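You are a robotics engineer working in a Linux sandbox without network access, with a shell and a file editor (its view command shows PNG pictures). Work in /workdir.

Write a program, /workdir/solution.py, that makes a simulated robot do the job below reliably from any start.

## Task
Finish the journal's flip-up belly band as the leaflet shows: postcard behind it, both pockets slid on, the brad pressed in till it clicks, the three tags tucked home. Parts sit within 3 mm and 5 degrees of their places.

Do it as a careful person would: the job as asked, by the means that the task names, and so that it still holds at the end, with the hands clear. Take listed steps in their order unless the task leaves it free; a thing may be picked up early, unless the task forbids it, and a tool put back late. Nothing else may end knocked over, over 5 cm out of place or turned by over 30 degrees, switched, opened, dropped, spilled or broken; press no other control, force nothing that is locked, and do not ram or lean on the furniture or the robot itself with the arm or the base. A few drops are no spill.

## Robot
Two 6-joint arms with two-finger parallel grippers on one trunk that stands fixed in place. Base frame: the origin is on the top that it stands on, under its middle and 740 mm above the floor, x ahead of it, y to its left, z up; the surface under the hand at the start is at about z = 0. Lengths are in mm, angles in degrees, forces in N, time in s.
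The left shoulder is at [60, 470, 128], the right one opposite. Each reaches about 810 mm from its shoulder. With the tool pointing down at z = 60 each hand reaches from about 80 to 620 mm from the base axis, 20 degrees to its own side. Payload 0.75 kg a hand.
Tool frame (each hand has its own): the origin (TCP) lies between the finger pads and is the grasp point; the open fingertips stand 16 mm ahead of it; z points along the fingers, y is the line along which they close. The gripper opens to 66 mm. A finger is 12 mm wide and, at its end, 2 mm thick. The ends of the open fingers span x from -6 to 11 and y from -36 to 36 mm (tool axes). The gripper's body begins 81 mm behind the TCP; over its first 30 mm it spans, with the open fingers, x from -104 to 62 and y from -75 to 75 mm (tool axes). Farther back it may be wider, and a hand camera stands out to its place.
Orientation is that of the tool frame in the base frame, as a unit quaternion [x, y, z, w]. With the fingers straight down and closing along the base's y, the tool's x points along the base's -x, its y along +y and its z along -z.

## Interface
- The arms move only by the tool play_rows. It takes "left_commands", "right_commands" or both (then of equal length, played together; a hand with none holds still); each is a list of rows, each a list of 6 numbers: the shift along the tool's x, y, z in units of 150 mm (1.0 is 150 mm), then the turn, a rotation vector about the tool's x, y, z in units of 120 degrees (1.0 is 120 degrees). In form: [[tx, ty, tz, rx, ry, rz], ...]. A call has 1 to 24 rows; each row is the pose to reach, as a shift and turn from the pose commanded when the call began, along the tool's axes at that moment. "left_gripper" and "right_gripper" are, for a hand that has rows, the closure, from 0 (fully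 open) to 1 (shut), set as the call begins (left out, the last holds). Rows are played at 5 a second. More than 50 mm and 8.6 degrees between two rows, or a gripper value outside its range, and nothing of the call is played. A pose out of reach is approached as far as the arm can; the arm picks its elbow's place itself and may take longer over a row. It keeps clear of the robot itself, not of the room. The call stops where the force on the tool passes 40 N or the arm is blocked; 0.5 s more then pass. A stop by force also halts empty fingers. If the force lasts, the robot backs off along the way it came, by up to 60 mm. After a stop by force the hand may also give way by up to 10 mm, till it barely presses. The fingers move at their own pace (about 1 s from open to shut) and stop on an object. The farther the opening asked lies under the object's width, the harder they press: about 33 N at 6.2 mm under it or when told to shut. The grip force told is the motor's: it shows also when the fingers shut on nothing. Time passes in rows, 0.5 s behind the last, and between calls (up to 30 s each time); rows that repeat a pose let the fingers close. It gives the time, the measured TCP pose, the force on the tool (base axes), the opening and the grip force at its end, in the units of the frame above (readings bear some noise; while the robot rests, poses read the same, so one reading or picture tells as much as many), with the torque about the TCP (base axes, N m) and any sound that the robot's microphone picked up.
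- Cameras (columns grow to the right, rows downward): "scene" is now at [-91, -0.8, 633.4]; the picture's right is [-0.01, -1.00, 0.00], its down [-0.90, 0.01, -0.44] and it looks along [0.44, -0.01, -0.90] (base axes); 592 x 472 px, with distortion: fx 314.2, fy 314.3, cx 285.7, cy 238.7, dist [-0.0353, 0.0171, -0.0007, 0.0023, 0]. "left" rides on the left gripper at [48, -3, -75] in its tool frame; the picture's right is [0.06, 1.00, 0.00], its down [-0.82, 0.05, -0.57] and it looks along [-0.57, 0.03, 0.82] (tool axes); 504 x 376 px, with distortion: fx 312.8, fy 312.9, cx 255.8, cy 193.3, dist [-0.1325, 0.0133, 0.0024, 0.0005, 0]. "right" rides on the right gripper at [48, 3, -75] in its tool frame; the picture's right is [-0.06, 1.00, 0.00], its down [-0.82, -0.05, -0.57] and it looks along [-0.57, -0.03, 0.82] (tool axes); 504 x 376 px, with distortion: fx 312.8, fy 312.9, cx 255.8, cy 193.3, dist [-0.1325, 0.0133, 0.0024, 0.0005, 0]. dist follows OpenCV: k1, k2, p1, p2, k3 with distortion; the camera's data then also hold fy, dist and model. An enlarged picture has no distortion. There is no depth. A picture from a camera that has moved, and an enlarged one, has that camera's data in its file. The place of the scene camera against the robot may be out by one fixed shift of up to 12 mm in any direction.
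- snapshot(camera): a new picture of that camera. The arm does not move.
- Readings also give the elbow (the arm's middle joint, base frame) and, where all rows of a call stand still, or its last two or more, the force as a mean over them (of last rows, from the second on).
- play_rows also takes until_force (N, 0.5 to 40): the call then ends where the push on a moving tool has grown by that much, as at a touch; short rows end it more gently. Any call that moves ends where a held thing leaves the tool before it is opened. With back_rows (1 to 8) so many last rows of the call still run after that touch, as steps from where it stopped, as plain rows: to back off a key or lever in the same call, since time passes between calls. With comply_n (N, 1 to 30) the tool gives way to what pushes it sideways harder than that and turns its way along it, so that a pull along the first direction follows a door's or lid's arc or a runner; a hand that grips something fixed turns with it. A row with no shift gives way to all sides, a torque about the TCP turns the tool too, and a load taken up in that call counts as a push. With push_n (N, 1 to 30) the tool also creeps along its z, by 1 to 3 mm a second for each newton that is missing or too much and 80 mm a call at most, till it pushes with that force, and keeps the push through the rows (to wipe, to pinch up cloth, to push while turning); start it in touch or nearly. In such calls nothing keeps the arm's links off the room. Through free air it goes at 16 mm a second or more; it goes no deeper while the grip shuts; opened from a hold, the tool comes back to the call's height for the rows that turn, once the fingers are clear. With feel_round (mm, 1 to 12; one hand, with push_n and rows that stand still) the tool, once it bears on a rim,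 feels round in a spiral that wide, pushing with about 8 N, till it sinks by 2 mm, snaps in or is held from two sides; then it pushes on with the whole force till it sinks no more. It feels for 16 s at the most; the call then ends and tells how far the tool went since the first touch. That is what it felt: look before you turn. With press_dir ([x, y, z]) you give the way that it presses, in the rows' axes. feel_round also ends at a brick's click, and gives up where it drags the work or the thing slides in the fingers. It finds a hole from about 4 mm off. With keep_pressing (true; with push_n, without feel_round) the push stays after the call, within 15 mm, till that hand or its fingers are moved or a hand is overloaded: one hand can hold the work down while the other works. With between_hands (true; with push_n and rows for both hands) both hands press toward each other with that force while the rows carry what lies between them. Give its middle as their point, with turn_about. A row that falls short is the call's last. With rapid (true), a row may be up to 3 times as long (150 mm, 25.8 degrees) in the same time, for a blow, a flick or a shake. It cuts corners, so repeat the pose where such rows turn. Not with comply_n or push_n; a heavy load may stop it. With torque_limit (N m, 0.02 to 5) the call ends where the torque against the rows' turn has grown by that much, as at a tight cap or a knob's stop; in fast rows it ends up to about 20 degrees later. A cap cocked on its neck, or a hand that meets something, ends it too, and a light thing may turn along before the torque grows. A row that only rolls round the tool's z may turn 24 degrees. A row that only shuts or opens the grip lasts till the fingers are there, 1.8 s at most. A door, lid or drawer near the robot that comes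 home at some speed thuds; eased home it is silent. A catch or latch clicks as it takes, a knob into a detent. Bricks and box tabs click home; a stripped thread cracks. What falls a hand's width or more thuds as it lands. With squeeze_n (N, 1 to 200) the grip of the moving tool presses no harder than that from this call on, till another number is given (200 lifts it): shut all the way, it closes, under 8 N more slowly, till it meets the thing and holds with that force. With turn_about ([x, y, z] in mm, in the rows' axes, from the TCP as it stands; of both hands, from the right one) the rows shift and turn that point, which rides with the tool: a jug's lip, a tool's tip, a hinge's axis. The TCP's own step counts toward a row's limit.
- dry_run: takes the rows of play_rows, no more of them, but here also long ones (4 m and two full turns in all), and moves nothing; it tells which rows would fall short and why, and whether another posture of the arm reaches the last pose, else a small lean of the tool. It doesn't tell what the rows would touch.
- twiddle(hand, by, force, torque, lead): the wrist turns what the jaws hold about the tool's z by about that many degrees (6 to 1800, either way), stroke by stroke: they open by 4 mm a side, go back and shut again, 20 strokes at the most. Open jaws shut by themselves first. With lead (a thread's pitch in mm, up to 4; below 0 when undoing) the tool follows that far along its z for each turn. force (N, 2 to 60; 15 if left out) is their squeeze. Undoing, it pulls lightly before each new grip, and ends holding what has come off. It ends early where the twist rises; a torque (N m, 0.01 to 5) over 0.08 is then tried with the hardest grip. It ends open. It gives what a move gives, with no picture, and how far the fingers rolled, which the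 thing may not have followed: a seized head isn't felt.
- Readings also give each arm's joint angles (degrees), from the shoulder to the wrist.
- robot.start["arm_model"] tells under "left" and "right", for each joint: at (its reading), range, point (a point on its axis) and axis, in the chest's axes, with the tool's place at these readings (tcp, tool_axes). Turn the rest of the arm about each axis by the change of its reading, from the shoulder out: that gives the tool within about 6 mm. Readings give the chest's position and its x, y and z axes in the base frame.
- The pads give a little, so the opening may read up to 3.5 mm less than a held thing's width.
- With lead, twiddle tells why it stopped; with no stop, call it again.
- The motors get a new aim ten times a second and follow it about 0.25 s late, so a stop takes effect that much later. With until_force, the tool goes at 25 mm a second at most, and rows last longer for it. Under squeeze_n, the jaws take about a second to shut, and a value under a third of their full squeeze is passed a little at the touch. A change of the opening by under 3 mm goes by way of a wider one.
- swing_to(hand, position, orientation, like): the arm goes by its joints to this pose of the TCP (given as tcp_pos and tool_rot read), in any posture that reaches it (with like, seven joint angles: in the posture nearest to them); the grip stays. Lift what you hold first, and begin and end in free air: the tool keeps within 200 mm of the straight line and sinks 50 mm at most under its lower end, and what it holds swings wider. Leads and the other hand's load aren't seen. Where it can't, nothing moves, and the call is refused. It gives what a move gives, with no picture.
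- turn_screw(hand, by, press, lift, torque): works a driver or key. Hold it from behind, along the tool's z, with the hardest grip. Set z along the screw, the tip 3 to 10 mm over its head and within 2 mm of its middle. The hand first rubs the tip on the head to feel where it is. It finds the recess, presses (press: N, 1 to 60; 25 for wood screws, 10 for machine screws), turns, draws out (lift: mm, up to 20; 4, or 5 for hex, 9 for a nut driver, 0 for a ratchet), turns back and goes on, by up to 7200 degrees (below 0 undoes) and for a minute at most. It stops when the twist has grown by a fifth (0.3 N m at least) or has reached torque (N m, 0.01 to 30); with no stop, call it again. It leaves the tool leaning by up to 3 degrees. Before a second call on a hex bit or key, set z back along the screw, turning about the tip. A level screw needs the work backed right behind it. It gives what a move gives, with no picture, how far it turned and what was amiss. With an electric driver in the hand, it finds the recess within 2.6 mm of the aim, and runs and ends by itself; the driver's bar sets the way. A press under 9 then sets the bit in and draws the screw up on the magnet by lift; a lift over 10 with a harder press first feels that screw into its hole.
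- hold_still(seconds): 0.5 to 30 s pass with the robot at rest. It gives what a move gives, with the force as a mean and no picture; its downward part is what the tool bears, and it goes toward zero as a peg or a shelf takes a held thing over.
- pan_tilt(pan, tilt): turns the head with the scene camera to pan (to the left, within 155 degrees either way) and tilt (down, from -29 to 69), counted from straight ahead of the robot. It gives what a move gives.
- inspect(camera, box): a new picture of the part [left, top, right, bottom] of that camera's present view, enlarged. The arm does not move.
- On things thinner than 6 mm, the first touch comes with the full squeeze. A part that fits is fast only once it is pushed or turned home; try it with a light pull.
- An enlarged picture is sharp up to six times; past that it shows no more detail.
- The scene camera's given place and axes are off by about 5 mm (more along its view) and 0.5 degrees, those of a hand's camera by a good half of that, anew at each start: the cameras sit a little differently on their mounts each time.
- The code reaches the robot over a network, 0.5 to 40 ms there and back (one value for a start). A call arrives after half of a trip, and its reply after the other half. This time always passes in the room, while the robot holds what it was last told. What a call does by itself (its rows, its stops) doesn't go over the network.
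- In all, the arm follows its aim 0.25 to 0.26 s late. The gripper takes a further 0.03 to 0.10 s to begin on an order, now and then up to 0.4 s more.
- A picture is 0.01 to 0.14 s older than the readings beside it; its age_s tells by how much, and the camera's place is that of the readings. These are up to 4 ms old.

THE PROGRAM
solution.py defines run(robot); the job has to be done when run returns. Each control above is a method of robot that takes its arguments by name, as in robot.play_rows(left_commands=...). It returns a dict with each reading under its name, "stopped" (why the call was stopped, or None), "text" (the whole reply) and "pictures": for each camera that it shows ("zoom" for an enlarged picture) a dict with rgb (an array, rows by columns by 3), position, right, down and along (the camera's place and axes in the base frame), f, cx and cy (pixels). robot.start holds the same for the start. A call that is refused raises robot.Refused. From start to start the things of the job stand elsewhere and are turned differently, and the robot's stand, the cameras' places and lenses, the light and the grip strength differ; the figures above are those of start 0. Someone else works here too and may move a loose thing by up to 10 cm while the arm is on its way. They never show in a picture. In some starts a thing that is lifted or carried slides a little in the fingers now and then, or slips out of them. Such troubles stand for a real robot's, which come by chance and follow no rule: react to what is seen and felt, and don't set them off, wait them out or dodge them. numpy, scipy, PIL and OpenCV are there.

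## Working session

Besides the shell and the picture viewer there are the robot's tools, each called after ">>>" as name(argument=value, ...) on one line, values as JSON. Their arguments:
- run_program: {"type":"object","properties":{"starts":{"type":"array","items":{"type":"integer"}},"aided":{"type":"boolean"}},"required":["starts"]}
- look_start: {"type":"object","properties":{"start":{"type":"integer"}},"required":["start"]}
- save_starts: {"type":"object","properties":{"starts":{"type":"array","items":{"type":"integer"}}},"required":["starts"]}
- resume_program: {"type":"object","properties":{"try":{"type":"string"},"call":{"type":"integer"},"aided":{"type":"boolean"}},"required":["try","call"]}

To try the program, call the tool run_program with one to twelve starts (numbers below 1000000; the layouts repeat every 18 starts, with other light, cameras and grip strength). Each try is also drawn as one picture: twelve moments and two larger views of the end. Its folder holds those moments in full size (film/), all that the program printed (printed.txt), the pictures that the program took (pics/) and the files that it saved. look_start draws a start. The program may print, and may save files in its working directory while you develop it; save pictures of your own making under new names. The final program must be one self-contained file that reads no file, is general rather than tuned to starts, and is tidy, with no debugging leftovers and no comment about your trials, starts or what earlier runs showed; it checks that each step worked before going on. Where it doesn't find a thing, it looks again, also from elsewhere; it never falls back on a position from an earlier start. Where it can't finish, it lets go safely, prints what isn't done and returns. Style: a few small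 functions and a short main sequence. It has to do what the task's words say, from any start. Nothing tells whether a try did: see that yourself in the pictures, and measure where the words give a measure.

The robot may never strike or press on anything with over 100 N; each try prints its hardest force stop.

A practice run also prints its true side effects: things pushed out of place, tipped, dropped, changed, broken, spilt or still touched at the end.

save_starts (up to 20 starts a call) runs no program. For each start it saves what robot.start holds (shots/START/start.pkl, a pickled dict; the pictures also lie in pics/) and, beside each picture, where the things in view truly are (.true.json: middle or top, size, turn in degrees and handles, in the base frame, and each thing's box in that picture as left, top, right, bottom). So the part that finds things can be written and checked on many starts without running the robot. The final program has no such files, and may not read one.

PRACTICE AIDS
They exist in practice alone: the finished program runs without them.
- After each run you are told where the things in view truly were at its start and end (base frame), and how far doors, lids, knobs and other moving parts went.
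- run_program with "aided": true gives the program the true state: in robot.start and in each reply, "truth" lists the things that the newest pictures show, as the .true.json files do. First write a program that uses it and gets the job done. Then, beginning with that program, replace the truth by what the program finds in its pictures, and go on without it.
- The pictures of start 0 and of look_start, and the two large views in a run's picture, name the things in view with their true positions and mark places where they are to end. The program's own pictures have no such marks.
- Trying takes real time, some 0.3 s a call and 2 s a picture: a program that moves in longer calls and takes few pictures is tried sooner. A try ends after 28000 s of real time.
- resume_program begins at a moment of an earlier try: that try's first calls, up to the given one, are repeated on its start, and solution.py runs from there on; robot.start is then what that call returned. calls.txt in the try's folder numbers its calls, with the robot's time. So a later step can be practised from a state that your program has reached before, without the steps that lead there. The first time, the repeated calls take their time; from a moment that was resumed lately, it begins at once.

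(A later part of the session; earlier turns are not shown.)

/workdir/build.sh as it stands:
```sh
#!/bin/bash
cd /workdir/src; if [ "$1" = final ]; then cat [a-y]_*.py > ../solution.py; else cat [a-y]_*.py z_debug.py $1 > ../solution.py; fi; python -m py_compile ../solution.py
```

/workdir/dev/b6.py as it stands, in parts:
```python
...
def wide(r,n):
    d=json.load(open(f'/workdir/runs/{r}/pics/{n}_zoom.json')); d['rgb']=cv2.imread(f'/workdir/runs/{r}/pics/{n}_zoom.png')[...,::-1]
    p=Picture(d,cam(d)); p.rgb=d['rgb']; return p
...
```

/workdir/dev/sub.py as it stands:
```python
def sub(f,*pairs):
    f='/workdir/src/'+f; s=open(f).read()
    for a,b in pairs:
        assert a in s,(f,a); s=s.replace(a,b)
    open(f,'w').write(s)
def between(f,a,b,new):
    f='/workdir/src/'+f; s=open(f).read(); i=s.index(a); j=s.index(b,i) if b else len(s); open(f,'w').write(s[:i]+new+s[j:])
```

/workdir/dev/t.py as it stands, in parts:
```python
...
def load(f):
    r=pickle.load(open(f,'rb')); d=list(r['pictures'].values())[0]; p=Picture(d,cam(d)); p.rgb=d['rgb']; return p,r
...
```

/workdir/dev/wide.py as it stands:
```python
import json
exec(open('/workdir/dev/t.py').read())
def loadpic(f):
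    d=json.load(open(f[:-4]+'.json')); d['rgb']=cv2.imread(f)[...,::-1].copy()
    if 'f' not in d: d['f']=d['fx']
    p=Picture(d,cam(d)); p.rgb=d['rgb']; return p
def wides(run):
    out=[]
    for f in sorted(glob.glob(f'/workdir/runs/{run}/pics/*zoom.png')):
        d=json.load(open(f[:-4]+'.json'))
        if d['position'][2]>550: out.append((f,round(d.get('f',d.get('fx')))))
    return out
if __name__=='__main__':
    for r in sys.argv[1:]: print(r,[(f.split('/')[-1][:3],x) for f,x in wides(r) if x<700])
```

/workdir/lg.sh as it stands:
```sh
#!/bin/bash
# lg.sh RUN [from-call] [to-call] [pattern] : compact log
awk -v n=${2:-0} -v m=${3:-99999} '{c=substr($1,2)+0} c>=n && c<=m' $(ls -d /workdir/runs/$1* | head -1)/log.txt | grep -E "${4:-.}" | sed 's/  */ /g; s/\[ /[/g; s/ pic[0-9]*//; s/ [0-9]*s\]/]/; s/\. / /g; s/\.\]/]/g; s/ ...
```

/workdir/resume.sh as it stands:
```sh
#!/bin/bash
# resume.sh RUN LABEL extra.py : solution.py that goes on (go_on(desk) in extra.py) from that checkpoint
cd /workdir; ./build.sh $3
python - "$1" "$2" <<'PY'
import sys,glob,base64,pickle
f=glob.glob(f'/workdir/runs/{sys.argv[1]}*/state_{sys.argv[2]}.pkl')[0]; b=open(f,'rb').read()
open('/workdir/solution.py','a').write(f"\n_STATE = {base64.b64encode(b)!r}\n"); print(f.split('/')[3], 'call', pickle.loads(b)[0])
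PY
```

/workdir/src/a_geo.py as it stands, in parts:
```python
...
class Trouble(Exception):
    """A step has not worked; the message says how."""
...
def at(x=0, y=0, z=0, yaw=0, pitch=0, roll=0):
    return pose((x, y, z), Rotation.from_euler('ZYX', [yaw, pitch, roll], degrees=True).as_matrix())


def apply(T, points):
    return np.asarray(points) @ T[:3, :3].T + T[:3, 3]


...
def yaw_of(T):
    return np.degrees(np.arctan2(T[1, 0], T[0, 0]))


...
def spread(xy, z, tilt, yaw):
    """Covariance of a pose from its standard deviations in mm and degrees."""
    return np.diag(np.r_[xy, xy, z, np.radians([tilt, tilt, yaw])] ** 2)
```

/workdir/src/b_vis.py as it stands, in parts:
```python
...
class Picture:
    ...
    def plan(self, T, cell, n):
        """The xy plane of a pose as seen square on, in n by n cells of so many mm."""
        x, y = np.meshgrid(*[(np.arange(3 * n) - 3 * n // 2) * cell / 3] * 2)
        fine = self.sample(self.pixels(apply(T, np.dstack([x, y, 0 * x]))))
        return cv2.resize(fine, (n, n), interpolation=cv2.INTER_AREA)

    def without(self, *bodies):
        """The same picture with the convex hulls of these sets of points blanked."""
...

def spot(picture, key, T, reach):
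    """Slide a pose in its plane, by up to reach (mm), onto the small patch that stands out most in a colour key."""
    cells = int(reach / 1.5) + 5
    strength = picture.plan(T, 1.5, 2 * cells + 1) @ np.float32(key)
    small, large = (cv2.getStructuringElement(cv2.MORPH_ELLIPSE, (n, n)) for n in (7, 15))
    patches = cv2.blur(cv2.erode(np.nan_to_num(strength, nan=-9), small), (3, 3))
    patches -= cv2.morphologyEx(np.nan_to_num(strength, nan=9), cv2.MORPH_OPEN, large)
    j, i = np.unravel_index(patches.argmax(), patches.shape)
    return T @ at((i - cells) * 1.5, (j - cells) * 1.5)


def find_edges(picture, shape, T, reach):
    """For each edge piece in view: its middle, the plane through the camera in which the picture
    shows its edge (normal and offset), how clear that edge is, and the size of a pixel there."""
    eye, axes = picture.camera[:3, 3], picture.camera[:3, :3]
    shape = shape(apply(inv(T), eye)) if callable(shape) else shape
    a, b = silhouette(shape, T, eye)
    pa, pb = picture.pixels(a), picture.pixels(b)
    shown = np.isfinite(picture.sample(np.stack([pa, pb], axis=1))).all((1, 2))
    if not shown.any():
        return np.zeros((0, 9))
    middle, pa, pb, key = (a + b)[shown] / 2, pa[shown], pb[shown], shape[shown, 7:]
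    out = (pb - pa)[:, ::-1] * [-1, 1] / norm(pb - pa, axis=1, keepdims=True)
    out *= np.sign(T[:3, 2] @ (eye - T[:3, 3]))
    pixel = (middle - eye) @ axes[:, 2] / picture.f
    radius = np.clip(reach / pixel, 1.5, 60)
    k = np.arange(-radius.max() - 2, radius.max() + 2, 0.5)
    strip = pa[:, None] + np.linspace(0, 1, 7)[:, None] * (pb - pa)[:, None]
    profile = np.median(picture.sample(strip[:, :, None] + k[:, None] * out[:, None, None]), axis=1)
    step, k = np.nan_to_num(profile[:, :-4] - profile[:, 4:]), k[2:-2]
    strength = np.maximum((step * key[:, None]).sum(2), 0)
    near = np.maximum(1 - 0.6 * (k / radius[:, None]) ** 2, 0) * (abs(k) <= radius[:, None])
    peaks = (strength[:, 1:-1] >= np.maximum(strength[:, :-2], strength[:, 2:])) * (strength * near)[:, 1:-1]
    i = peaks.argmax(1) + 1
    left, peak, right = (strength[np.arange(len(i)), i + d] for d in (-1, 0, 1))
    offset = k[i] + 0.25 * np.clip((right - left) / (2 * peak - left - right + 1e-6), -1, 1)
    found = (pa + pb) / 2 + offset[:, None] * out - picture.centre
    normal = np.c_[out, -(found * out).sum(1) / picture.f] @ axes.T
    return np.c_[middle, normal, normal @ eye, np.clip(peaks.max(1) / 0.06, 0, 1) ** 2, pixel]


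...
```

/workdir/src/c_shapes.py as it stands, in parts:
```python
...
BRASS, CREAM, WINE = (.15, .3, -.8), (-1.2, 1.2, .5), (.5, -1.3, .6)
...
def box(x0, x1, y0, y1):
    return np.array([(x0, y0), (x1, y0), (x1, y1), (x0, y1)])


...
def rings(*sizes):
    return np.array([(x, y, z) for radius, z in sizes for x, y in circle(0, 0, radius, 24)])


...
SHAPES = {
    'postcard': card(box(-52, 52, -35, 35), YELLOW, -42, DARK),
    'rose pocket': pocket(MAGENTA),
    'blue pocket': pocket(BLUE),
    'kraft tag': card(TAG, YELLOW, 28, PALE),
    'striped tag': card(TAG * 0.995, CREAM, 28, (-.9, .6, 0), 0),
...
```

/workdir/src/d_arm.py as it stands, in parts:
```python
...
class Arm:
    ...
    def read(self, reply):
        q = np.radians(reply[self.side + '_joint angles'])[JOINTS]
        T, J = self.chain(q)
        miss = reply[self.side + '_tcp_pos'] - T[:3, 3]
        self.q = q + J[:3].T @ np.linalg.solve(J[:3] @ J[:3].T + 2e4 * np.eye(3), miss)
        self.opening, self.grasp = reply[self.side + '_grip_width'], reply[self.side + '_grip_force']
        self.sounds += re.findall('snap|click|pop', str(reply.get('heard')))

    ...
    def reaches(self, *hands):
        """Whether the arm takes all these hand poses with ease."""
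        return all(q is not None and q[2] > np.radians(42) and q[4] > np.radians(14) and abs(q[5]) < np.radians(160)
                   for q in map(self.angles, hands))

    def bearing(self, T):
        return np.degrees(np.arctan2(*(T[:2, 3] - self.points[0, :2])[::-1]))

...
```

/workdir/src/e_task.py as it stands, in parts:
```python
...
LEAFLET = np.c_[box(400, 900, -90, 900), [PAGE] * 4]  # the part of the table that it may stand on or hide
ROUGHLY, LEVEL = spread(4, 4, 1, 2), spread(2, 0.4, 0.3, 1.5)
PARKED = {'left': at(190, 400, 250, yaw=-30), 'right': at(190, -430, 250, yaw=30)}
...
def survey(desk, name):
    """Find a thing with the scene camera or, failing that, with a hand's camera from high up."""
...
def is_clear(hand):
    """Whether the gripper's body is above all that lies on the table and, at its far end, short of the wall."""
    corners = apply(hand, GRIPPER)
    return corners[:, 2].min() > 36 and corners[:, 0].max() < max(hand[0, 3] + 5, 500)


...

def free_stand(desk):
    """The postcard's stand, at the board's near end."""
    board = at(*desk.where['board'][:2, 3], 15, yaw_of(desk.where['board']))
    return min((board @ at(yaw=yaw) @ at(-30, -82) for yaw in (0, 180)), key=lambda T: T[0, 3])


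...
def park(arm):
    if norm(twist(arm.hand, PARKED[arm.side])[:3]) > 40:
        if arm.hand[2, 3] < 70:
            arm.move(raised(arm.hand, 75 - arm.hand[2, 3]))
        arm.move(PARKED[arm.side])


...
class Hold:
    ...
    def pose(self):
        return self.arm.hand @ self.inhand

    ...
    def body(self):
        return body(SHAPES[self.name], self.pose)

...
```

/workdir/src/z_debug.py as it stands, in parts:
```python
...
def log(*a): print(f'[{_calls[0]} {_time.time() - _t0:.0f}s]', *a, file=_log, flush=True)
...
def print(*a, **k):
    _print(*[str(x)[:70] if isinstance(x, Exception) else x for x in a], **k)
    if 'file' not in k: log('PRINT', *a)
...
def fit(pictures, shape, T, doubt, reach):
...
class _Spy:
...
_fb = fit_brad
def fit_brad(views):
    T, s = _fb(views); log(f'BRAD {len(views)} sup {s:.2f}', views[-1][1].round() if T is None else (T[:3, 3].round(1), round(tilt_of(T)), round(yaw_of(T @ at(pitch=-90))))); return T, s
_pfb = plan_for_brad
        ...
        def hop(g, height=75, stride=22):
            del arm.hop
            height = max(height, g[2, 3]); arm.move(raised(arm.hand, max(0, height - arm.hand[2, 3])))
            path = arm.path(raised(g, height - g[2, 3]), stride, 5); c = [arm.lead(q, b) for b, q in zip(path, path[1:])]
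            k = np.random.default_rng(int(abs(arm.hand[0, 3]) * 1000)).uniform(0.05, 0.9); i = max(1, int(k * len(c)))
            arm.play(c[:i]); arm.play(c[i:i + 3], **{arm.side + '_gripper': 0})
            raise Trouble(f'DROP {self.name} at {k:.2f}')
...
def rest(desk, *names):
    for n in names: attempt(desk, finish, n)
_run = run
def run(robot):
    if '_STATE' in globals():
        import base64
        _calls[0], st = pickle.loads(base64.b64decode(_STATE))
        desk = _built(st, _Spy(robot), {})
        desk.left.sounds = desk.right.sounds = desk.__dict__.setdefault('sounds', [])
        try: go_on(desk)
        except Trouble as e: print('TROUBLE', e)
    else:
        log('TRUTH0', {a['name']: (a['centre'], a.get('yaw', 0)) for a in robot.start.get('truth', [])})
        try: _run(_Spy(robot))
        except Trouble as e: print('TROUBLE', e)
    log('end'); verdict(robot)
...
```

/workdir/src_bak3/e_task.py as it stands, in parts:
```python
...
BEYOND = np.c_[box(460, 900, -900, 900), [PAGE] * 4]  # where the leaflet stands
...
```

View /workdir/pics/a.png

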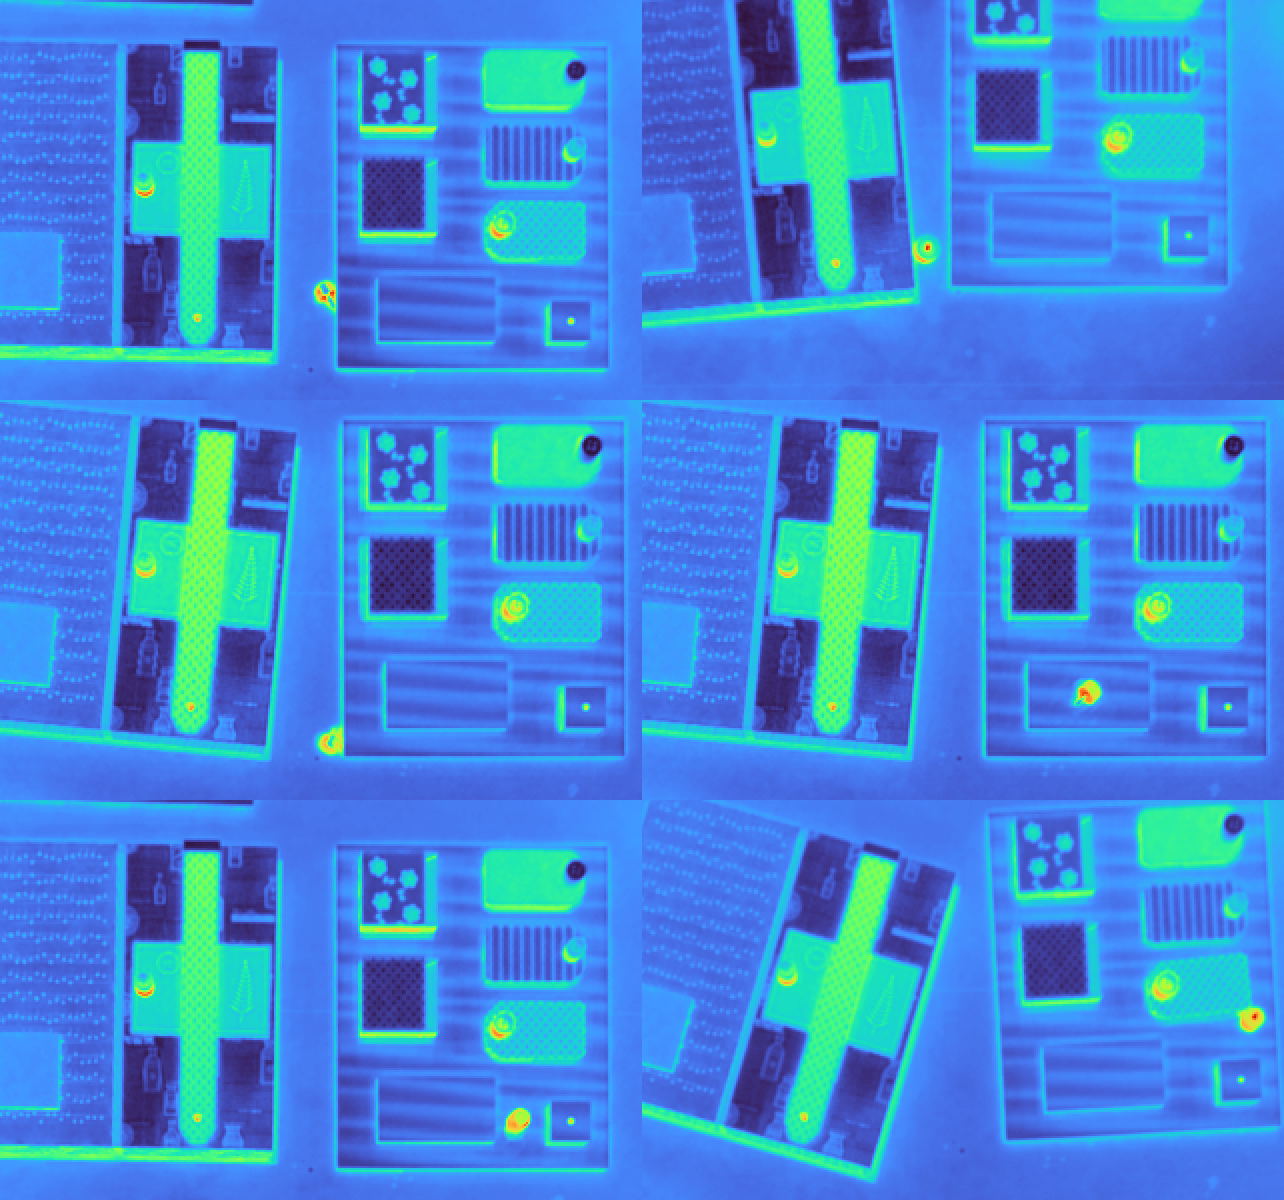

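```bash
cd /workdir; cat > dev/b2.py <<'E'
exec(open('dev/wide.py').read().split("if __name__")[0])
D={(1,270):(180,-93),(3,294):(204,-57),(7,322):(138,-92),(7,271):(164,-170),(1,223):(156,-234),(16,169):(220,-297),(1,174):(157,-275),(3,186):(232,-266),(3,244):(221,-217),(7,213):(142,-237),(16,228):(175,-180)}
K=lambda n: cv2.getStructuringElement(cv2.MORPH_ELLIPSE,(n,n))
def old(s):
    return cv2.blur(cv2.erode(np.nan_to_num(s,nan=-9),K(7)),(3,3))-cv2.morphologyEx(np.nan_to_num(s,nan=9),cv2.MORPH_OPEN,K(15))
def mk(c,e,o,b=3):
    def f(s):
        x=np.nan_to_num(s,nan=-9)
        if c>0: x=cv2.morphologyEx(x,cv2.MORPH_CLOSE,K(c))
        else: x=cv2.medianBlur(x,-c)
        return cv2.blur(cv2.erode(x,K(e)),(b,b))-cv2.morphologyEx(np.nan_to_num(s,nan=9),cv2.MORPH_OPEN,K(o))
    return f
V={'old':old,'c3e7':mk(3,7,15),'c5e7':mk(5,7,15),'c5e7b5':mk(5,7,15,5),'m5e5':mk(-5,5,15),'m5e7':mk(-5,7,15),'c5e7o19':mk(5,7,19),'c5e9':mk(5,9,15)}
for (s,n),xy in D.items():
    p=loadpic(f'runs/046_start{s}/pics/{n}_zoom.png').without(np.c_[box(400, 900, -90, 900), [22] * 4]); T=at(300,-50,20); c=250
    st=p.plan(T,1.5,2*c+1)@np.float32(BRASS); out=[]
    ii,jj=np.meshgrid(np.arange(2*c+1),np.arange(2*c+1)); X,Y=300+(ii-c)*1.5,-50+(jj-c)*1.5
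    # buttons from the run's fits
    near=np.hypot(X-xy[0],Y-xy[1])<22; but=near.copy()
    tr=eval([l for l in open(f'runs/046_start{s}/log.txt') if 'TRUTH0' in l][0].split('TRUTH0')[1])
    for nm,(cc,yaw) in tr.items():
        if 'tag' in nm:
            for sg in (1,-1): b=apply(at(*cc,yaw),(28*sg,0,0)); but|=np.hypot(X-b[0],Y-b[1])<18
    for name,f in V.items():
        m=f(st); o=np.where(but,-9,m); k=np.unravel_index(o.argmax(),o.shape)
        out.append(f'{m[near].max():.2f}/{o.max():.2f}'+(f'({X[k]:.0f},{Y[k]:.0f})' if name=='c5e7' else ''))
    print(s,n,*out)
print(*V)
E
python dev/b2.py
```

```text
1 270 0.06/0.14 0.18/0.17 0.44/0.25(246,-44) 0.39/0.23 0.34/0.25 0.25/0.17 0.46/0.25 0.34/0.22
3 294 0.16/0.14 0.20/0.15 0.24/0.20(279,-32) 0.21/0.19 0.21/0.22 0.20/0.15 0.28/0.24 0.19/0.18
7 322 0.17/0.17 0.33/0.17 0.46/0.24(270,-50) 0.41/0.23 0.36/0.24 0.33/0.16 0.51/0.24 0.39/0.22
7 271 0.42/0.17 0.46/0.17 0.49/0.24(270,-50) 0.41/0.23 0.51/0.24 0.46/0.16 0.54/0.24 0.35/0.22
1 223 0.39/0.14 0.43/0.17 0.44/0.25(248,-44) 0.39/0.24 0.46/0.25 0.42/0.17 0.46/0.25 0.33/0.22
16 169 0.41/0.14 0.42/0.14 0.43/0.21(128,44) 0.38/0.19 0.45/0.20 0.42/0.12 0.48/0.22 0.33/0.19
1 174 0.48/0.14 0.51/0.17 0.52/0.25(248,-44) 0.45/0.23 0.54/0.25 0.49/0.17 0.56/0.25 0.38/0.21
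3 186 0.25/0.15 0.32/0.15 0.39/0.19(297,-30) 0.34/0.18 0.40/0.22 0.36/0.15 0.42/0.24 0.28/0.17
3 244 0.26/0.14 0.31/0.15 0.35/0.20(279,-32) 0.31/0.19 0.37/0.21 0.34/0.15 0.39/0.24 0.28/0.18
7 213 0.42/0.17 0.52/0.17 0.53/0.24(270,-50) 0.43/0.23 0.56/0.24 0.51/0.16 0.59/0.24 0.38/0.22
16 228 0.40/0.14 0.46/0.14 0.48/0.21(128,44) 0.38/0.19 0.52/0.20 0.47/0.12 0.52/0.22 0.28/0.19
old c3e7 c5e7 c5e7b5 m5e5 m5e7 c5e7o19 c5e9
```

```bash
cd /workdir; cat > /tmp/e.py <<'E'
exec(open('/workdir/dev/sub.py').read())
between('b_vis.py','def spot(','def find_edges','''def spot(picture, key, T, reach):
    """Slide a pose in its plane, by up to reach (mm), onto the small patch that stands out most in a colour key."""
    cells = int(reach / 1.5) + 5
    strength = picture.plan(T, 1.5, 2 * cells + 1) @ np.float32(key)
    glint, small, large = (cv2.getStructuringElement(cv2.MORPH_ELLIPSE, (n, n)) for n in (5, 7, 15))
    patches = cv2.morphologyEx(np.nan_to_num(strength, nan=-9), cv2.MORPH_CLOSE, glint)
    patches = cv2.blur(cv2.erode(patches, small), (3, 3))
    patches -= cv2.morphologyEx(np.nan_to_num(strength, nan=9), cv2.MORPH_OPEN, large)
    j, i = np.unravel_index(patches.argmax(), patches.shape)
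    return T @ at((i - cells) * 1.5, (j - cells) * 1.5)


def meeting(pictures, points):
    """Where the lines of sight to a point in each picture meet, and the nearest point to that on each line."""
    rays = np.array(points) - [picture.camera[:3, 3] for picture in pictures]
    across = np.array([np.eye(3) - 0.98 * np.outer(ray, ray) / (ray @ ray) for ray in rays])
    middle = np.linalg.solve(across.sum(0), np.einsum('nij,nj->i', across, points))
    return middle, [middle + A @ (point - middle) for A, point in zip(across, points)]


''')
between('e_task.py','def fit_brad(','def free_stand','''def fit_brad(pictures, spots):
    """The brad's pose, however it lies, and its support, from pictures and the spot where it shows in each."""
    best = None, 0
    for tilt, yaw in [(0, 0), (180, 0)] + [(tilt, yaw) for tilt in (90, 135) for yaw in range(0, 360, 45)]:
        middles = [fit([picture], brad, at(*point, yaw, tilt), spread(4, 4, 8, 8), 6)[0][:3, 3]
                   for picture, point in zip(pictures, meeting(pictures, spots)[1])]
        centred = [copy.copy(picture) for picture in pictures]
        for picture, middle in zip(centred, middles):
            picture.camera = pose(-middle) @ picture.camera
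        turned, support = fit(centred, brad, at(yaw=yaw, pitch=tilt), spread(2, 2, 15, 15), 2)
        support += 0.08 * (tilt == 0)
        best = max(best, (pose(meeting(pictures, middles)[0]) @ turned, support), key=lambda x: x[1])
    return best


def study_brad(desk, T, buttons):
    """Fit the brad to two low views of a spot, from the hand on that side."""
    arm, other = (desk.right, desk.left) if T[1, 3] < 70 else (desk.left, desk.right)
    park(other)
    hands = [at(*T[:2, 3], 55, arm.bearing(T) + turn) @ at(-35, pitch=lean)
             for lean in (-35, -50) for turn in range(-60, 61, 15)]
    hands, pictures, spots = [hand for hand in hands if is_clear(hand) and arm.reaches(hand)], [], []
    for side in (min, max) if hands else ():
        with contextlib.suppress(Trouble):
            arm.hop(side(hands, key=lambda hand: round(yaw_of(inv(at(yaw=arm.bearing(T))) @ hand))))
        spots.append(spot(arm.picture(T[:3, 3], 50).without(*buttons), BRASS, T, 26)[:3, 3])
        pictures.append(arm.picture(spots[-1], 22).without(*buttons))
    return fit_brad(pictures, spots) if hands else (None, 0)


def find_brad(desk):
    """Study the most brass-coloured spots in turn, other than the buttons and the leaflet's pictures;
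    first about the journal and the board, then all over the table."""
    for name in ('board', 'dotted tag'):
        survey(desk, name)
    hiding = [body(SHAPES[name][-20:], T) for name, T in desk.where.items() if name.endswith(('card', 'tag'))]
    buttons, table = list(hiding), at(270, -80, 17)
    for reach in (260, 520, 260, 260, 520):
        picture = desk.scene.picture(desk.outlook, table[:3, 3], reach).without(*hiding, LEAFLET, *BEYOND)
        T = spot(picture, BRASS, table, reach)
        found, support = study_brad(desk, T, buttons)
        if support > 0.7:
            return found
        hiding.append(apply(T, rings((14, 0))))
        park(desk.left)
        park(desk.right)
    raise Trouble('the brad is not to be seen')


''')
sub('e_task.py',("ROUGHLY, LEVEL =","BEYOND = [np.c_[box(*x, -900, 900), [0] * 4] for x in ((-300, -105), (660, 2000))]  # the floor and the wall\nROUGHLY, LEVEL ="))
sub('z_debug.py',('''def fit_brad(views):
    T, s = _fb(views); log(f'BRAD {len(views)} sup {s:.2f}', views[-1][1].round()''','''def fit_brad(views, spots):
    pickle.dump(dict(pics=[dict(rgb=p.rgb, f=p.f, cx=p.centre[0], cy=p.centre[1], camera=p.camera, mask=np.packbits(np.isnan(p.log[..., 0]))) for p in views], spots=spots), open(f'views{_calls[0]}.pkl', 'wb'))
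    T, s = _fb(views, spots); log(f'BRAD {len(views)} sup {s:.2f}', spots[-1].round()'''))
E
python /tmp/e.py; cat > src/x1.py <<'E'
def go_on(desk):
    for arm in (desk.left, desk.right):
        arm.read(desk.robot.start); arm.aim = arm.q; arm.unsure = True
    rest(desk, 'brad')
E
python - <<'E'
import cv2,glob,json,numpy as np
f=sorted(glob.glob('/workdir/runs/046_start16/pics/*scene.png')); print(f)
im=cv2.imread(f[-1]); cv2.imwrite('/workdir/pics/a.png',cv2.resize(im,None,fx=2,fy=2,interpolation=cv2.INTER_CUBIC))
E
```

```text
['/workdir/runs/046_start16/pics/000_scene.png', '/workdir/runs/046_start16/pics/007_scene.png', '/workdir/runs/046_start16/pics/627_scene.png']
```

View /workdir/pics/a.png

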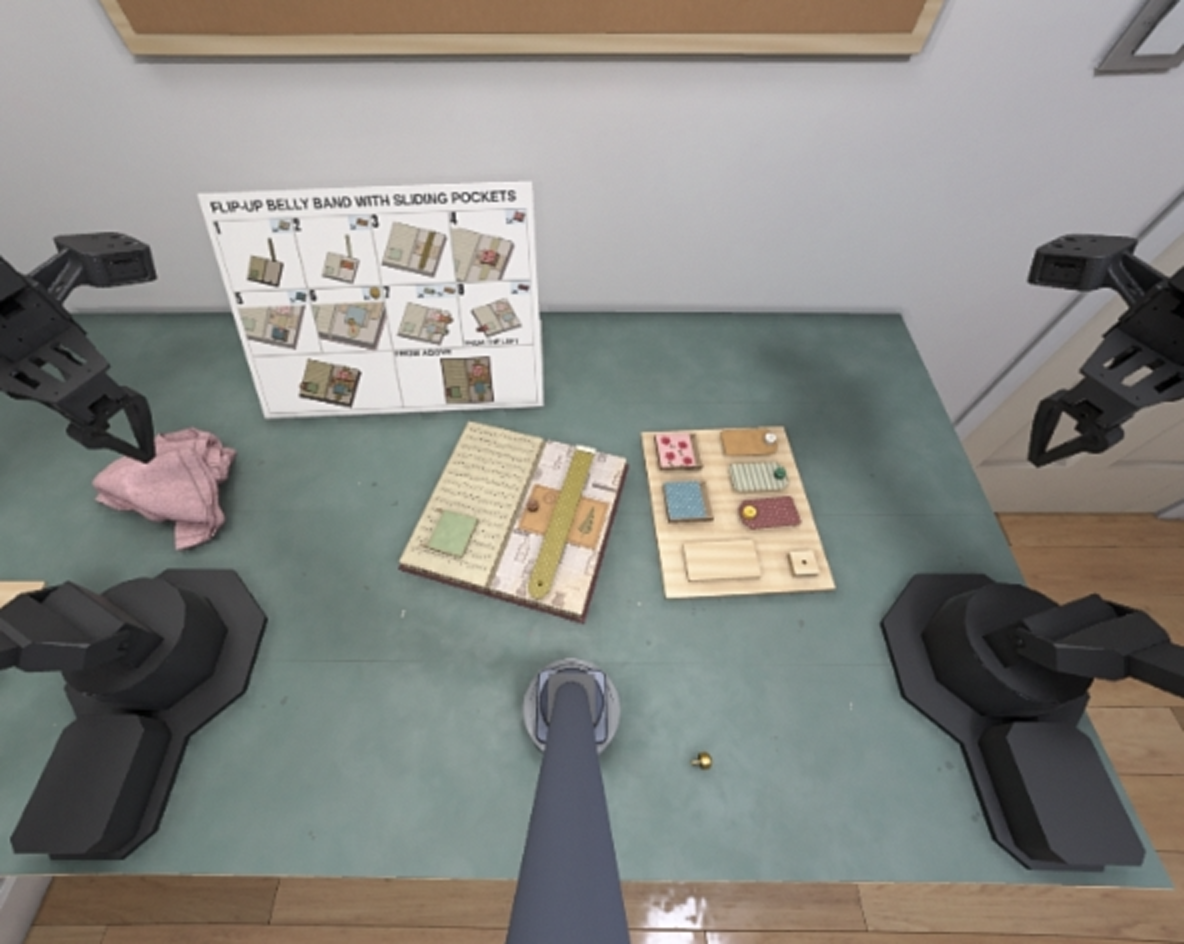

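```bash
cd /workdir; cat > /tmp/e.py <<'E'
exec(open('/workdir/dev/sub.py').read())
sub('e_task.py',("BEYOND = [np.c_[box(*x, -900, 900), [0] * 4] for x in ((-300, -105), (660, 2000))]  # the floor and the wall\n",""),
('''    buttons, table = list(hiding), at(270, -80, 17)
    for reach in (260, 520, 260, 260, 520):
        picture = desk.scene.picture(desk.outlook, table[:3, 3], reach).without(*hiding, LEAFLET, *BEYOND)
        T = spot(picture, BRASS, table, reach)
        found, support = study_brad(desk, T, buttons)
        if support > 0.7:
            return found
        hiding.append(apply(T, rings((14, 0))))
        park(desk.left)
        park(desk.right)
''','''    buttons = list(hiding)
    for y, reach in (-140, 220), (-170, 380), (-140, 220), (50, 380):
        table = at(250, y, 17)
        picture = desk.scene.picture(desk.outlook, apply(table, rings((1.1 * reach, 0))), 0)
        T = spot(picture.without(*hiding, LEAFLET), BRASS, table, reach)
        found, support = study_brad(desk, T, buttons)
        if support > 0.7:
            return found
        hiding.append(apply(T, rings((14, 0))))
        park(desk.left)
        park(desk.right)
'''))
E
python /tmp/e.py; ./resume.sh 046_start7 band x1.py; sed -n '278,282p' runs/046_start7/calls.txt; sed -n '227,231p' runs/046_start1/calls.txt;  sed -n '251,255p' runs/046_start3/calls.txt;  sed -n '243,247p' runs/046_start16/calls.txt
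```

```text
046_start7 call 180
278 317.2 s play_rows
279 318.1 s play_rows
280 323.0 s play_rows
281 323.0 s inspect
282 323.1 s inspect
227 255.6 s play_rows
228 256.5 s play_rows
229 261.3 s play_rows
230 261.3 s inspect
231 261.4 s inspect
251 264.0 s play_rows
252 264.9 s play_rows
253 270.0 s play_rows
254 270.0 s inspect
255 270.0 s inspect
243 267.9 s play_rows
244 268.8 s play_rows
245 273.2 s play_rows
246 273.2 s inspect
247 273.3 s inspect
```

```bash
cd /workdir; cat > multi.sh <<'E'
#!/bin/bash
# multi.sh extra.py RUN:LABEL[:call] ... : solution.py that goes on from the checkpoint whose time matches
cd /workdir; ./build.sh $1; shift
python - "$@" <<'PY'
import sys,glob,base64,pickle
S={}
for a in sys.argv[1:]:
    run,label,*c=a.split(':'); d=f'/workdir/runs/{run}'; n,st=pickle.load(open(f'{d}/state_{label}.pkl','rb')); n=int(c[0]) if c else n
    t=[float(l.split()[1]) for l in open(d+'/calls.txt') if l.split() and l.split()[0]==str(n)][0]
    S[t]=base64.b64encode(pickle.dumps((n,st))); print(run,'call',n,'time',t)
open('/workdir/solution.py','a').write(f"\n_STATES = {S!r}\n")
PY
E
chmod +x multi.sh; python - <<'E'
exec(open('/workdir/dev/sub.py').read())
sub('z_debug.py',("def run(robot):\n    if '_STATE' in globals():","def run(robot):\n    if '_STATES' in globals(): globals()['_STATE'] = _STATES[min(_STATES, key=lambda t: abs(t - robot.start['time']))]\n    if '_STATE' in globals():"))
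E
./multi.sh x1.py 046_start7:band:280 046_start1:band:229 046_start3:band:253 046_start16:band:245
```

```text
046_start7 call 280 time 323.0
046_start1 call 229 time 261.3
046_start3 call 253 time 270.0
046_start16 call 245 time 273.2
```

>>> resume_program(try="046_start7", call=280, aided=true)

```text
start 7: the program ran to its end; ended at 1056 s after 747 calls; force stops 0; side effects: none; picture: runs/047_start7/film.png
truly, at the start (base frame, mm): open journal middle [223.0, 71.0, 14.0], turned -95.0 degrees; fern postcard middle [168.0, -175.0, 20.0], turned -90.0 degrees; rose pocket middle [330.0, -145.0, 20.0], turned -90.0 degrees; blue pocket middle [250.0, -145.0, 20.0], turned -90.0 degrees; kraft button tag middle [344.0, -250.0, 20.0], turned -90.0 degrees; striped button tag middle [286.0, -250.0, 20.0], turned -90.0 degrees; dotted button tag middle [228.0, -250.0, 20.0], turned -90.0 degrees; brass brad middle [142.0, -238.0, 19.0], turned 175.0 degrees; belly band middle [335.0, 1.0, 132.0], turned to 97.0 degrees (shut 0.0, open 150.0); ephemera board middle [250.0, -205.0, 10.0], turned -90.0 degrees; belly band leaflet middle [504.0, 215.0, 133.0], turned -90.0 degrees
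truly, at the end (base frame, mm): open journal middle [256.0, 39.0, 14.0], turned -89.0 degrees; fern postcard middle [261.0, -21.0, 27.0], turned -90.0 degrees; rose pocket middle [330.0, -145.0, 20.0], turned -90.0 degrees; blue pocket middle [250.0, -145.0, 20.0], turned -90.0 degrees; kraft button tag middle [344.0, -250.0, 20.0], turned -90.0 degrees; striped button tag middle [286.0, -250.0, 20.0], turned -90.0 degrees; dotted button tag middle [228.0, -250.0, 20.0], turned -90.0 degrees; brass brad middle [166.0, -175.0, 23.0], turned -128.0 degrees; pink toddler t-shirt middle [288.0, 556.0, 23.0]; ephemera board middle [250.0, -205.0, 10.0], turned -90.0 degrees; belly band leaflet middle [504.0, 215.0, 133.0], turned -90.0 degrees
truly, parts that move: belly band turns from 0 (shut) to 150 (open) degrees: 97 at the start, -0 to 99.5 on the way, -0 at the end
the right hand has met something
the brad does not click in
the brad is not where it was
the brad does not click in
the right hand has met something
the right hand has met something
END fern 0.1,-1.0,0,-1; rose -; blue -; brass -; kraft -; striped -; dotted - calls 1026
```

>>> resume_program(try="046_start1", call=229, aided=true)

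```text
start 1: the program ran to its end; ended at 942 s after 481 calls; force stops 0; side effects: none; picture: runs/048_start1/film.png
truly, at the start (base frame, mm): open journal middle [245.0, 65.0, 14.0], turned -91.0 degrees; fern postcard middle [168.0, -175.0, 20.0], turned -90.0 degrees; rose pocket middle [330.0, -145.0, 20.0], turned -90.0 degrees; blue pocket middle [250.0, -145.0, 20.0], turned -90.0 degrees; kraft button tag middle [344.0, -250.0, 20.0], turned -90.0 degrees; striped button tag middle [286.0, -250.0, 20.0], turned -90.0 degrees; dotted button tag middle [228.0, -250.0, 20.0], turned -90.0 degrees; brass brad middle [157.0, -275.0, 20.0], turned -90.0 degrees; belly band middle [361.0, 4.0, 132.0], turned to 97.0 degrees (shut 0.0, open 150.0); belly band leaflet middle [507.0, 172.0, 133.0], turned -91.0 degrees; ephemera board middle [250.0, -205.0, 10.0], turned -90.0 degrees
truly, at the end (base frame, mm): open journal middle [249.0, 67.0, 14.0], turned -92.0 degrees; fern postcard middle [252.0, 7.0, 27.0], turned -91.0 degrees; rose pocket middle [330.0, -145.0, 20.0], turned -90.0 degrees; blue pocket middle [250.0, -145.0, 20.0], turned -90.0 degrees; kraft button tag middle [344.0, -250.0, 20.0], turned -90.0 degrees; striped button tag middle [286.0, -250.0, 20.0], turned -90.0 degrees; dotted button tag middle [228.0, -250.0, 20.0], turned -90.0 degrees; brass brad middle [163.0, -174.0, 23.0], turned -136.0 degrees; pink toddler t-shirt middle [288.0, 556.0, 23.0]; ephemera board middle [250.0, -205.0, 10.0], turned -90.0 degrees; belly band leaflet middle [507.0, 172.0, 133.0], turned -91.0 degrees
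truly, parts that move: belly band turns from 0 (shut) to 150 (open) degrees: 97 at the start, -0 to 97.2 on the way, -0 at the end
the brad is not to be seen
the brad is not to be seen
the brad is not to be seen
the brad is not to be seen
the brad is not in the fingers
the brad cannot be turned upright
END fern -0.1,0.1,0,1; rose -; blue -; brass -; kraft -; striped -; dotted - calls 709
```

```bash
cd /workdir; ./lg.sh 047 0 700 'BRAD|PLAN|PRINT|NOTE|true brass|rel|observe brad|check' | head -70; echo; ./lg.sh 048 0 9999 'BRAD|PLAN|PRINT|NOTE|true brass' | grep -v 'sup 0.[0-4]'
```

```text
[297] BRAD 2 sup 0.89 (array([130.5, -68.2, 7.4]), 179, 35)
[297] PLAN right take [130 -69 7 45 32 -0] put [168 -171 22 -45 -47 0] tilt 100
[301] fit5 observe brad sup 0.67 at [129.3 -68 7.4 -135 -2.9 -179.2] d [-1.2 0.2 -0 -3 2.1 0 ]
[303] fit6 observe brad sup 0.79 at [129.7 -68.1 7.5 -135 -3.6 -178.5] d [0.4 -0.1 0.1 -1.1 0 0 ]
[307] PRINT the right hand has met something
[328] BRAD 2 sup 0.90 (array([130.4, -68.1, 7.1]), 2, -110)
[328] PLAN right take [131 -68 8 45 -20 1] put [147 26 34 38 -19 -0] tilt 0
[332] fit11 observe brad sup 0.91 at [130.3 -69.3 6.9 44.7 -0.6 -0.2] d [-0.1 -1.3 -0.2 -1.2 -0 -0.4]
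[334] fit12 observe brad sup 0.70 at [130.5 -69.1 7 44.7 -1.5 1.1] d [0.2 0.3 0.1 1.6 0.2 0 ]
[353] true brass brad [131.0, -74.0, 30.0] -30.0 180 [20.0, 41.0]
[353] fit13 check brad sup 0.81 at [129 -69.7 25.6 45.1 -2.2 0.5] d [0.8 0.8 -1.3 0.3 -0.8 0.1]
[356] true brass brad [147.0, 22.0, 60.0] -38.0 178 [49.0, 71.0]
[356] fit14 check brad sup 0.86 at [145.3 26.8 54.5 37.9 -0.7 -0.4] d [0.7 0.5 -1.1 -0 -0.6 0.1]
[357] rel brad [-1.3 0.9 22.5 135.5 -0.7 0.1] press_brad
[360] true brass brad [146.0, 21.0, 54.0] -38.0 177 [43.0, 64.0]
[360] fit16 check brad sup 0.87 at [143.5 25.7 47.9 38 1 -0.8] d [-0.1 -0.1 0.2 -0.7 0.6 0 ]
[361] rel brad [-0.1 -0.8 16.1 135.6 1.1 -0.1] press_brad
[374] true brass brad [146.0, 22.0, 39.0] -39.0 180 [28.0, 49.0]
[374] fit18 check brad sup 0.85 at [143.2 25.7 35.1 37.7 -1 -1.2] d [-1.7 -1.3 2.6 -0.7 -1 -0 ]
[375] rel brad [-0 -1.6 3.3 135.4 -1 -0.7] press_brad
[379] true brass brad [148.0, 22.0, 51.0] -39.0 179 [40.0, 61.0]
[379] fit20 check brad sup 0.84 at [146.2 26.8 45.5 37.4 -0.1 -0.3] d [1.4 1.1 -1.7 0.2 0.1 0 ]
[380] rel brad [-1.5 1.6 13.4 135 -0.1 0.3] press_brad
[396] true brass brad [148.0, 24.0, 39.0] -39.0 179 [28.0, 50.0]
[396] fit22 check brad sup 0.83 at [145.1 27.5 34.8 37.8 -2.9 -1.1] d [-1.4 -1.2 1.9 0.5 -2.2 0.2]
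[397] true brass brad [148.0, 24.0, 39.0] -39.0 179 [28.0, 49.0]
[397] rel brad [-1.9 -0.1 3 135.5 -2.9 -0.7] press_brad
[401] true brass brad [147.0, 21.0, 50.0] -40.0 177 [39.0, 61.0]
[401] fit24 check brad sup 0.80 at [145.2 25.9 44.4 37 -0.1 0.2] d [1.5 1.2 -2 0.5 0.5 -0.3]
[402] rel brad [-0.3 1 12.3 134.6 0 1 ] press_brad
[419] true brass brad [145.0, 22.0, 39.0] -40.0 179 [28.0, 50.0]
[419] fit26 check brad sup 0.86 at [141.7 25.7 35.1 37.6 -1.2 -1.3] d [-1.5 -1.4 2.5 -0.6 -1.1 -0.1]
[420] rel brad [0.3 -2.9 3.2 135.3 -1.2 -0.7] press_brad
[424] true brass brad [147.0, 23.0, 50.0] -41.0 177 [39.0, 61.0]
[424] fit28 check brad sup 0.79 at [144.6 27.8 44.8 37.2 1.2 -0.5] d [1.1 1 -1.4 -0.6 0.9 -0.3]
[425] rel brad [-2 0.3 13 134.8 1.3 0.3] press_brad
[442] true brass brad [146.0, 25.0, 39.0] -41.0 178 [28.0, 50.0]
[442] fit30 check brad sup 0.85 at [142.5 28.1 35.4 37.5 -0.2 -1.2] d [-1.3 -1.3 2.4 -1 -0.1 -0 ]
[443] rel brad [-2.1 -2.5 3.5 135.2 -0.1 -0.7] press_brad
[448] true brass brad [149.0, 21.0, 49.0] -41.0 177 [39.0, 60.0]
[448] fit32 check brad sup 0.79 at [146.8 25.8 44.5 37.2 0.6 0.8] d [1.1 1.1 -1.5 0.7 1.2 -0.1]
[449] rel brad [-0.3 2.4 12.3 134.9 0.6 1.4] press_brad
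[464] true brass brad [149.0, 21.0, 39.0] -41.0 179 [28.0, 50.0]
[464] fit34 check brad sup 0.83 at [145.8 24.8 35.4 37.5 -0.8 -1 ] d [-1.4 -1.3 1.9 -0.5 -0.5 0.1]
[465] rel brad [0.6 0.9 3.6 135.2 -0.7 -0.6] press_brad
[469] true brass brad [151.0, 23.0, 50.0] -42.0 178 [39.0, 61.0]
[469] fit36 check brad sup 0.83 at [149.4 28.2 44.4 37.2 -0.8 0.1] d [1.6 1.4 -2 1 -0 -0.1]
[470] rel brad [-3.1 4.7 12.6 134.8 -0.8 0.9] press_brad
[486] true brass brad [150.0, 25.0, 39.0] -42.0 178 [28.0, 50.0]
[486] fit38 check brad sup 0.89 at [146.7 28.8 34.9 37.3 -2.3 -1.4] d [-1.2 -1 1.5 -0 -1.9 0.1]
[487] rel brad [-3.1 1.5 2.9 135 -2.2 -0.9] press_brad
[491] true brass brad [146.0, 20.0, 50.0] -42.0 176 [39.0, 62.0]
[491] fit40 check brad sup 0.91 at [143.8 25 44.8 37.3 0.5 -0.5] d [1.1 1 -1.4 -0.4 0.7 0.1]
[492] rel brad [1.5 -0.1 13.1 135 0.7 1.2] press_brad
[508] PRINT the brad does not click in
[509] true brass brad [144.0, 21.0, 39.0] -42.0 177 [28.0, 50.0]
[509] fit42 check brad sup 0.89 at [141.2 24.8 34.9 37.9 -1.5 -1.3] d [-1.4 -1.2 2.2 0.5 -0.7 0.2]
[514] true brass brad [135.0, -74.0, 20.0] -35.0 176 [9.0, 31.0]
[514] fit43 check brad sup 0.84 at [133.1 -68.6 14.9 44.8 -1.3 1.5] d [0.9 1 -1.1 0.6 0.6 -0.1]
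[524] true brass brad [132.0, -73.0, 11.0] -36.0 180 [0.0, 21.0]
[540] BRAD 2 sup 0.95 (array([129.5, -69.3, 7.4]), 179, -16)
[540] PLAN right take [129 -70 6 44 32 -1] put [168 -171 22 -45 -47 -0] tilt 100
[544] fit49 observe brad sup 0.58 at [128.2 -68.9 7.3 -135.1 -3.3 -177.7] d [-1.3 0.4 -0 -3.6 1.9 -0.1]
[544] fit50 observe brad sup 0.73 at [128.3 -68.9 7.8 -134.8 -9.2 177.4] d [-1.2 0.4 0.5 -4.3 9.5 -0.1]
[544] fit51 observe brad sup 0.88 at [128.2 -68.7 8.2 -134.4 -13.4 172.5] d [-0.1 0.2 0.4 0.4 6.4 -0.6]
[546] fit52 observe brad sup 0.40 at [130.1 -67.4 8.2 -134.1 -15.4 172.7] d [1.9 1.3 -0 -1.7 1.3 0.3]
[546] fit53 observe brad sup 0.50 at [130.2 -67.4 8.2 -134 -16.2 171.3] d [2 1.4 0 -1.3 2.8 0.1]
[546] fit54 observe brad sup 0.46 at [130.1 -67.3 8.2 -133.8 -17.1 172 ] d [-0 0 0 -1.1 0.2 0.3]
[546] fit55 observe brad sup 0.13 at [125.2 -68.6 8.2 -134.2 -15.1 172.9] d [-3 0.1 0 -1.5 0.9 0.3]
[546] fit56 observe brad sup 0.14 at [125.2 -68.4 8.2 -134 -16.4 174.4] d [-0.1 0.2 -0 -1.9 -0.1 0.5]

[246] BRAD 2 sup 0.61 (array([150.1, -51.2, 11.6]), 10, 28)
[288] PRINT the brad is not to be seen
[305] BRAD 2 sup 0.64 (array([151.3, -51.8, 12.4]), 138, 99)
[347] PRINT the brad is not to be seen
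[364] BRAD 2 sup 0.67 (array([151.1, -51.6, 12.9]), 137, 103)
[406] PRINT the brad is not to be seen
[423] BRAD 2 sup 0.66 (array([150.2, -51.5, 12.7]), 170, -152)
[465] PRINT the brad is not to be seen
[482] BRAD 2 sup 0.75 (array([150.4, -51.9, 11.9]), 15, 45)
[482] PLAN right take [151 -50 13 78 -44 14] put [149 12 34 44 -55 0] tilt 0
[504] PRINT the brad is not in the fingers
[510] true brass brad [158.0, -70.0, 8.0] -62.0 92 [-2.0, 18.0]
[526] BRAD 2 sup 0.88 (array([154.7, -60.9, 6.3]), 92, 28)
[526] PLAN right take [152 -63 4 118 0 2] put [158 -167 21 45 0 0] tilt 90
[553] true brass brad [157.0, -72.0, 30.0] -63.0 90 [20.0, 39.0]
[557] true brass brad [162.0, -175.0, 37.0] -135.0 90 [27.0, 46.0]
[566] true brass brad [161.0, -175.0, 23.0] -136.0 92 [12.0, 34.0]
[580] BRAD 2 sup 0.86 (array([158.2, -170.4, 20.9]), 92, -46)
[580] PLAN right take [160 -172 19 -46 -20 0] put [161 -171 21 -45 -22 -0] tilt 90
[600] true brass brad [161.0, -177.0, 42.0] -137.0 92 [31.0, 53.0]
[604] true brass brad [163.0, -174.0, 34.0] -134.0 89 [24.0, 45.0]
[613] true brass brad [164.0, -174.0, 23.0] -135.0 92 [12.0, 34.0]
[627] BRAD 2 sup 0.90 (array([160.6, -169.7, 20.6]), 92, -45)
[627] PLAN right take [162 -171 19 -45 -20 0] put [162 -171 21 -45 -22 0] tilt 90
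[650] true brass brad [163.0, -177.0, 41.0] -136.0 92 [30.0, 52.0]
[654] true brass brad [162.0, -174.0, 34.0] -135.0 90 [23.0, 45.0]
[663] true brass brad [162.0, -174.0, 23.0] -136.0 92 [12.0, 34.0]
[677] BRAD 2 sup 0.86 (array([159.1, -169.5, 20.7]), 92, -46)
[677] PLAN right take [161 -171 19 -46 -20 0] put [162 -171 21 -45 -22 0] tilt 90
[697] true brass brad [163.0, -176.0, 42.0] -136.0 91 [31.0, 53.0]
[701] true brass brad [163.0, -174.0, 35.0] -135.0 90 [24.0, 46.0]
[709] PRINT the brad cannot be turned upright
[709] PRINT END fern -0.1,0.1,0,1; rose -; blue -; brass -; kraft -; striped -; dotted - calls 709
```

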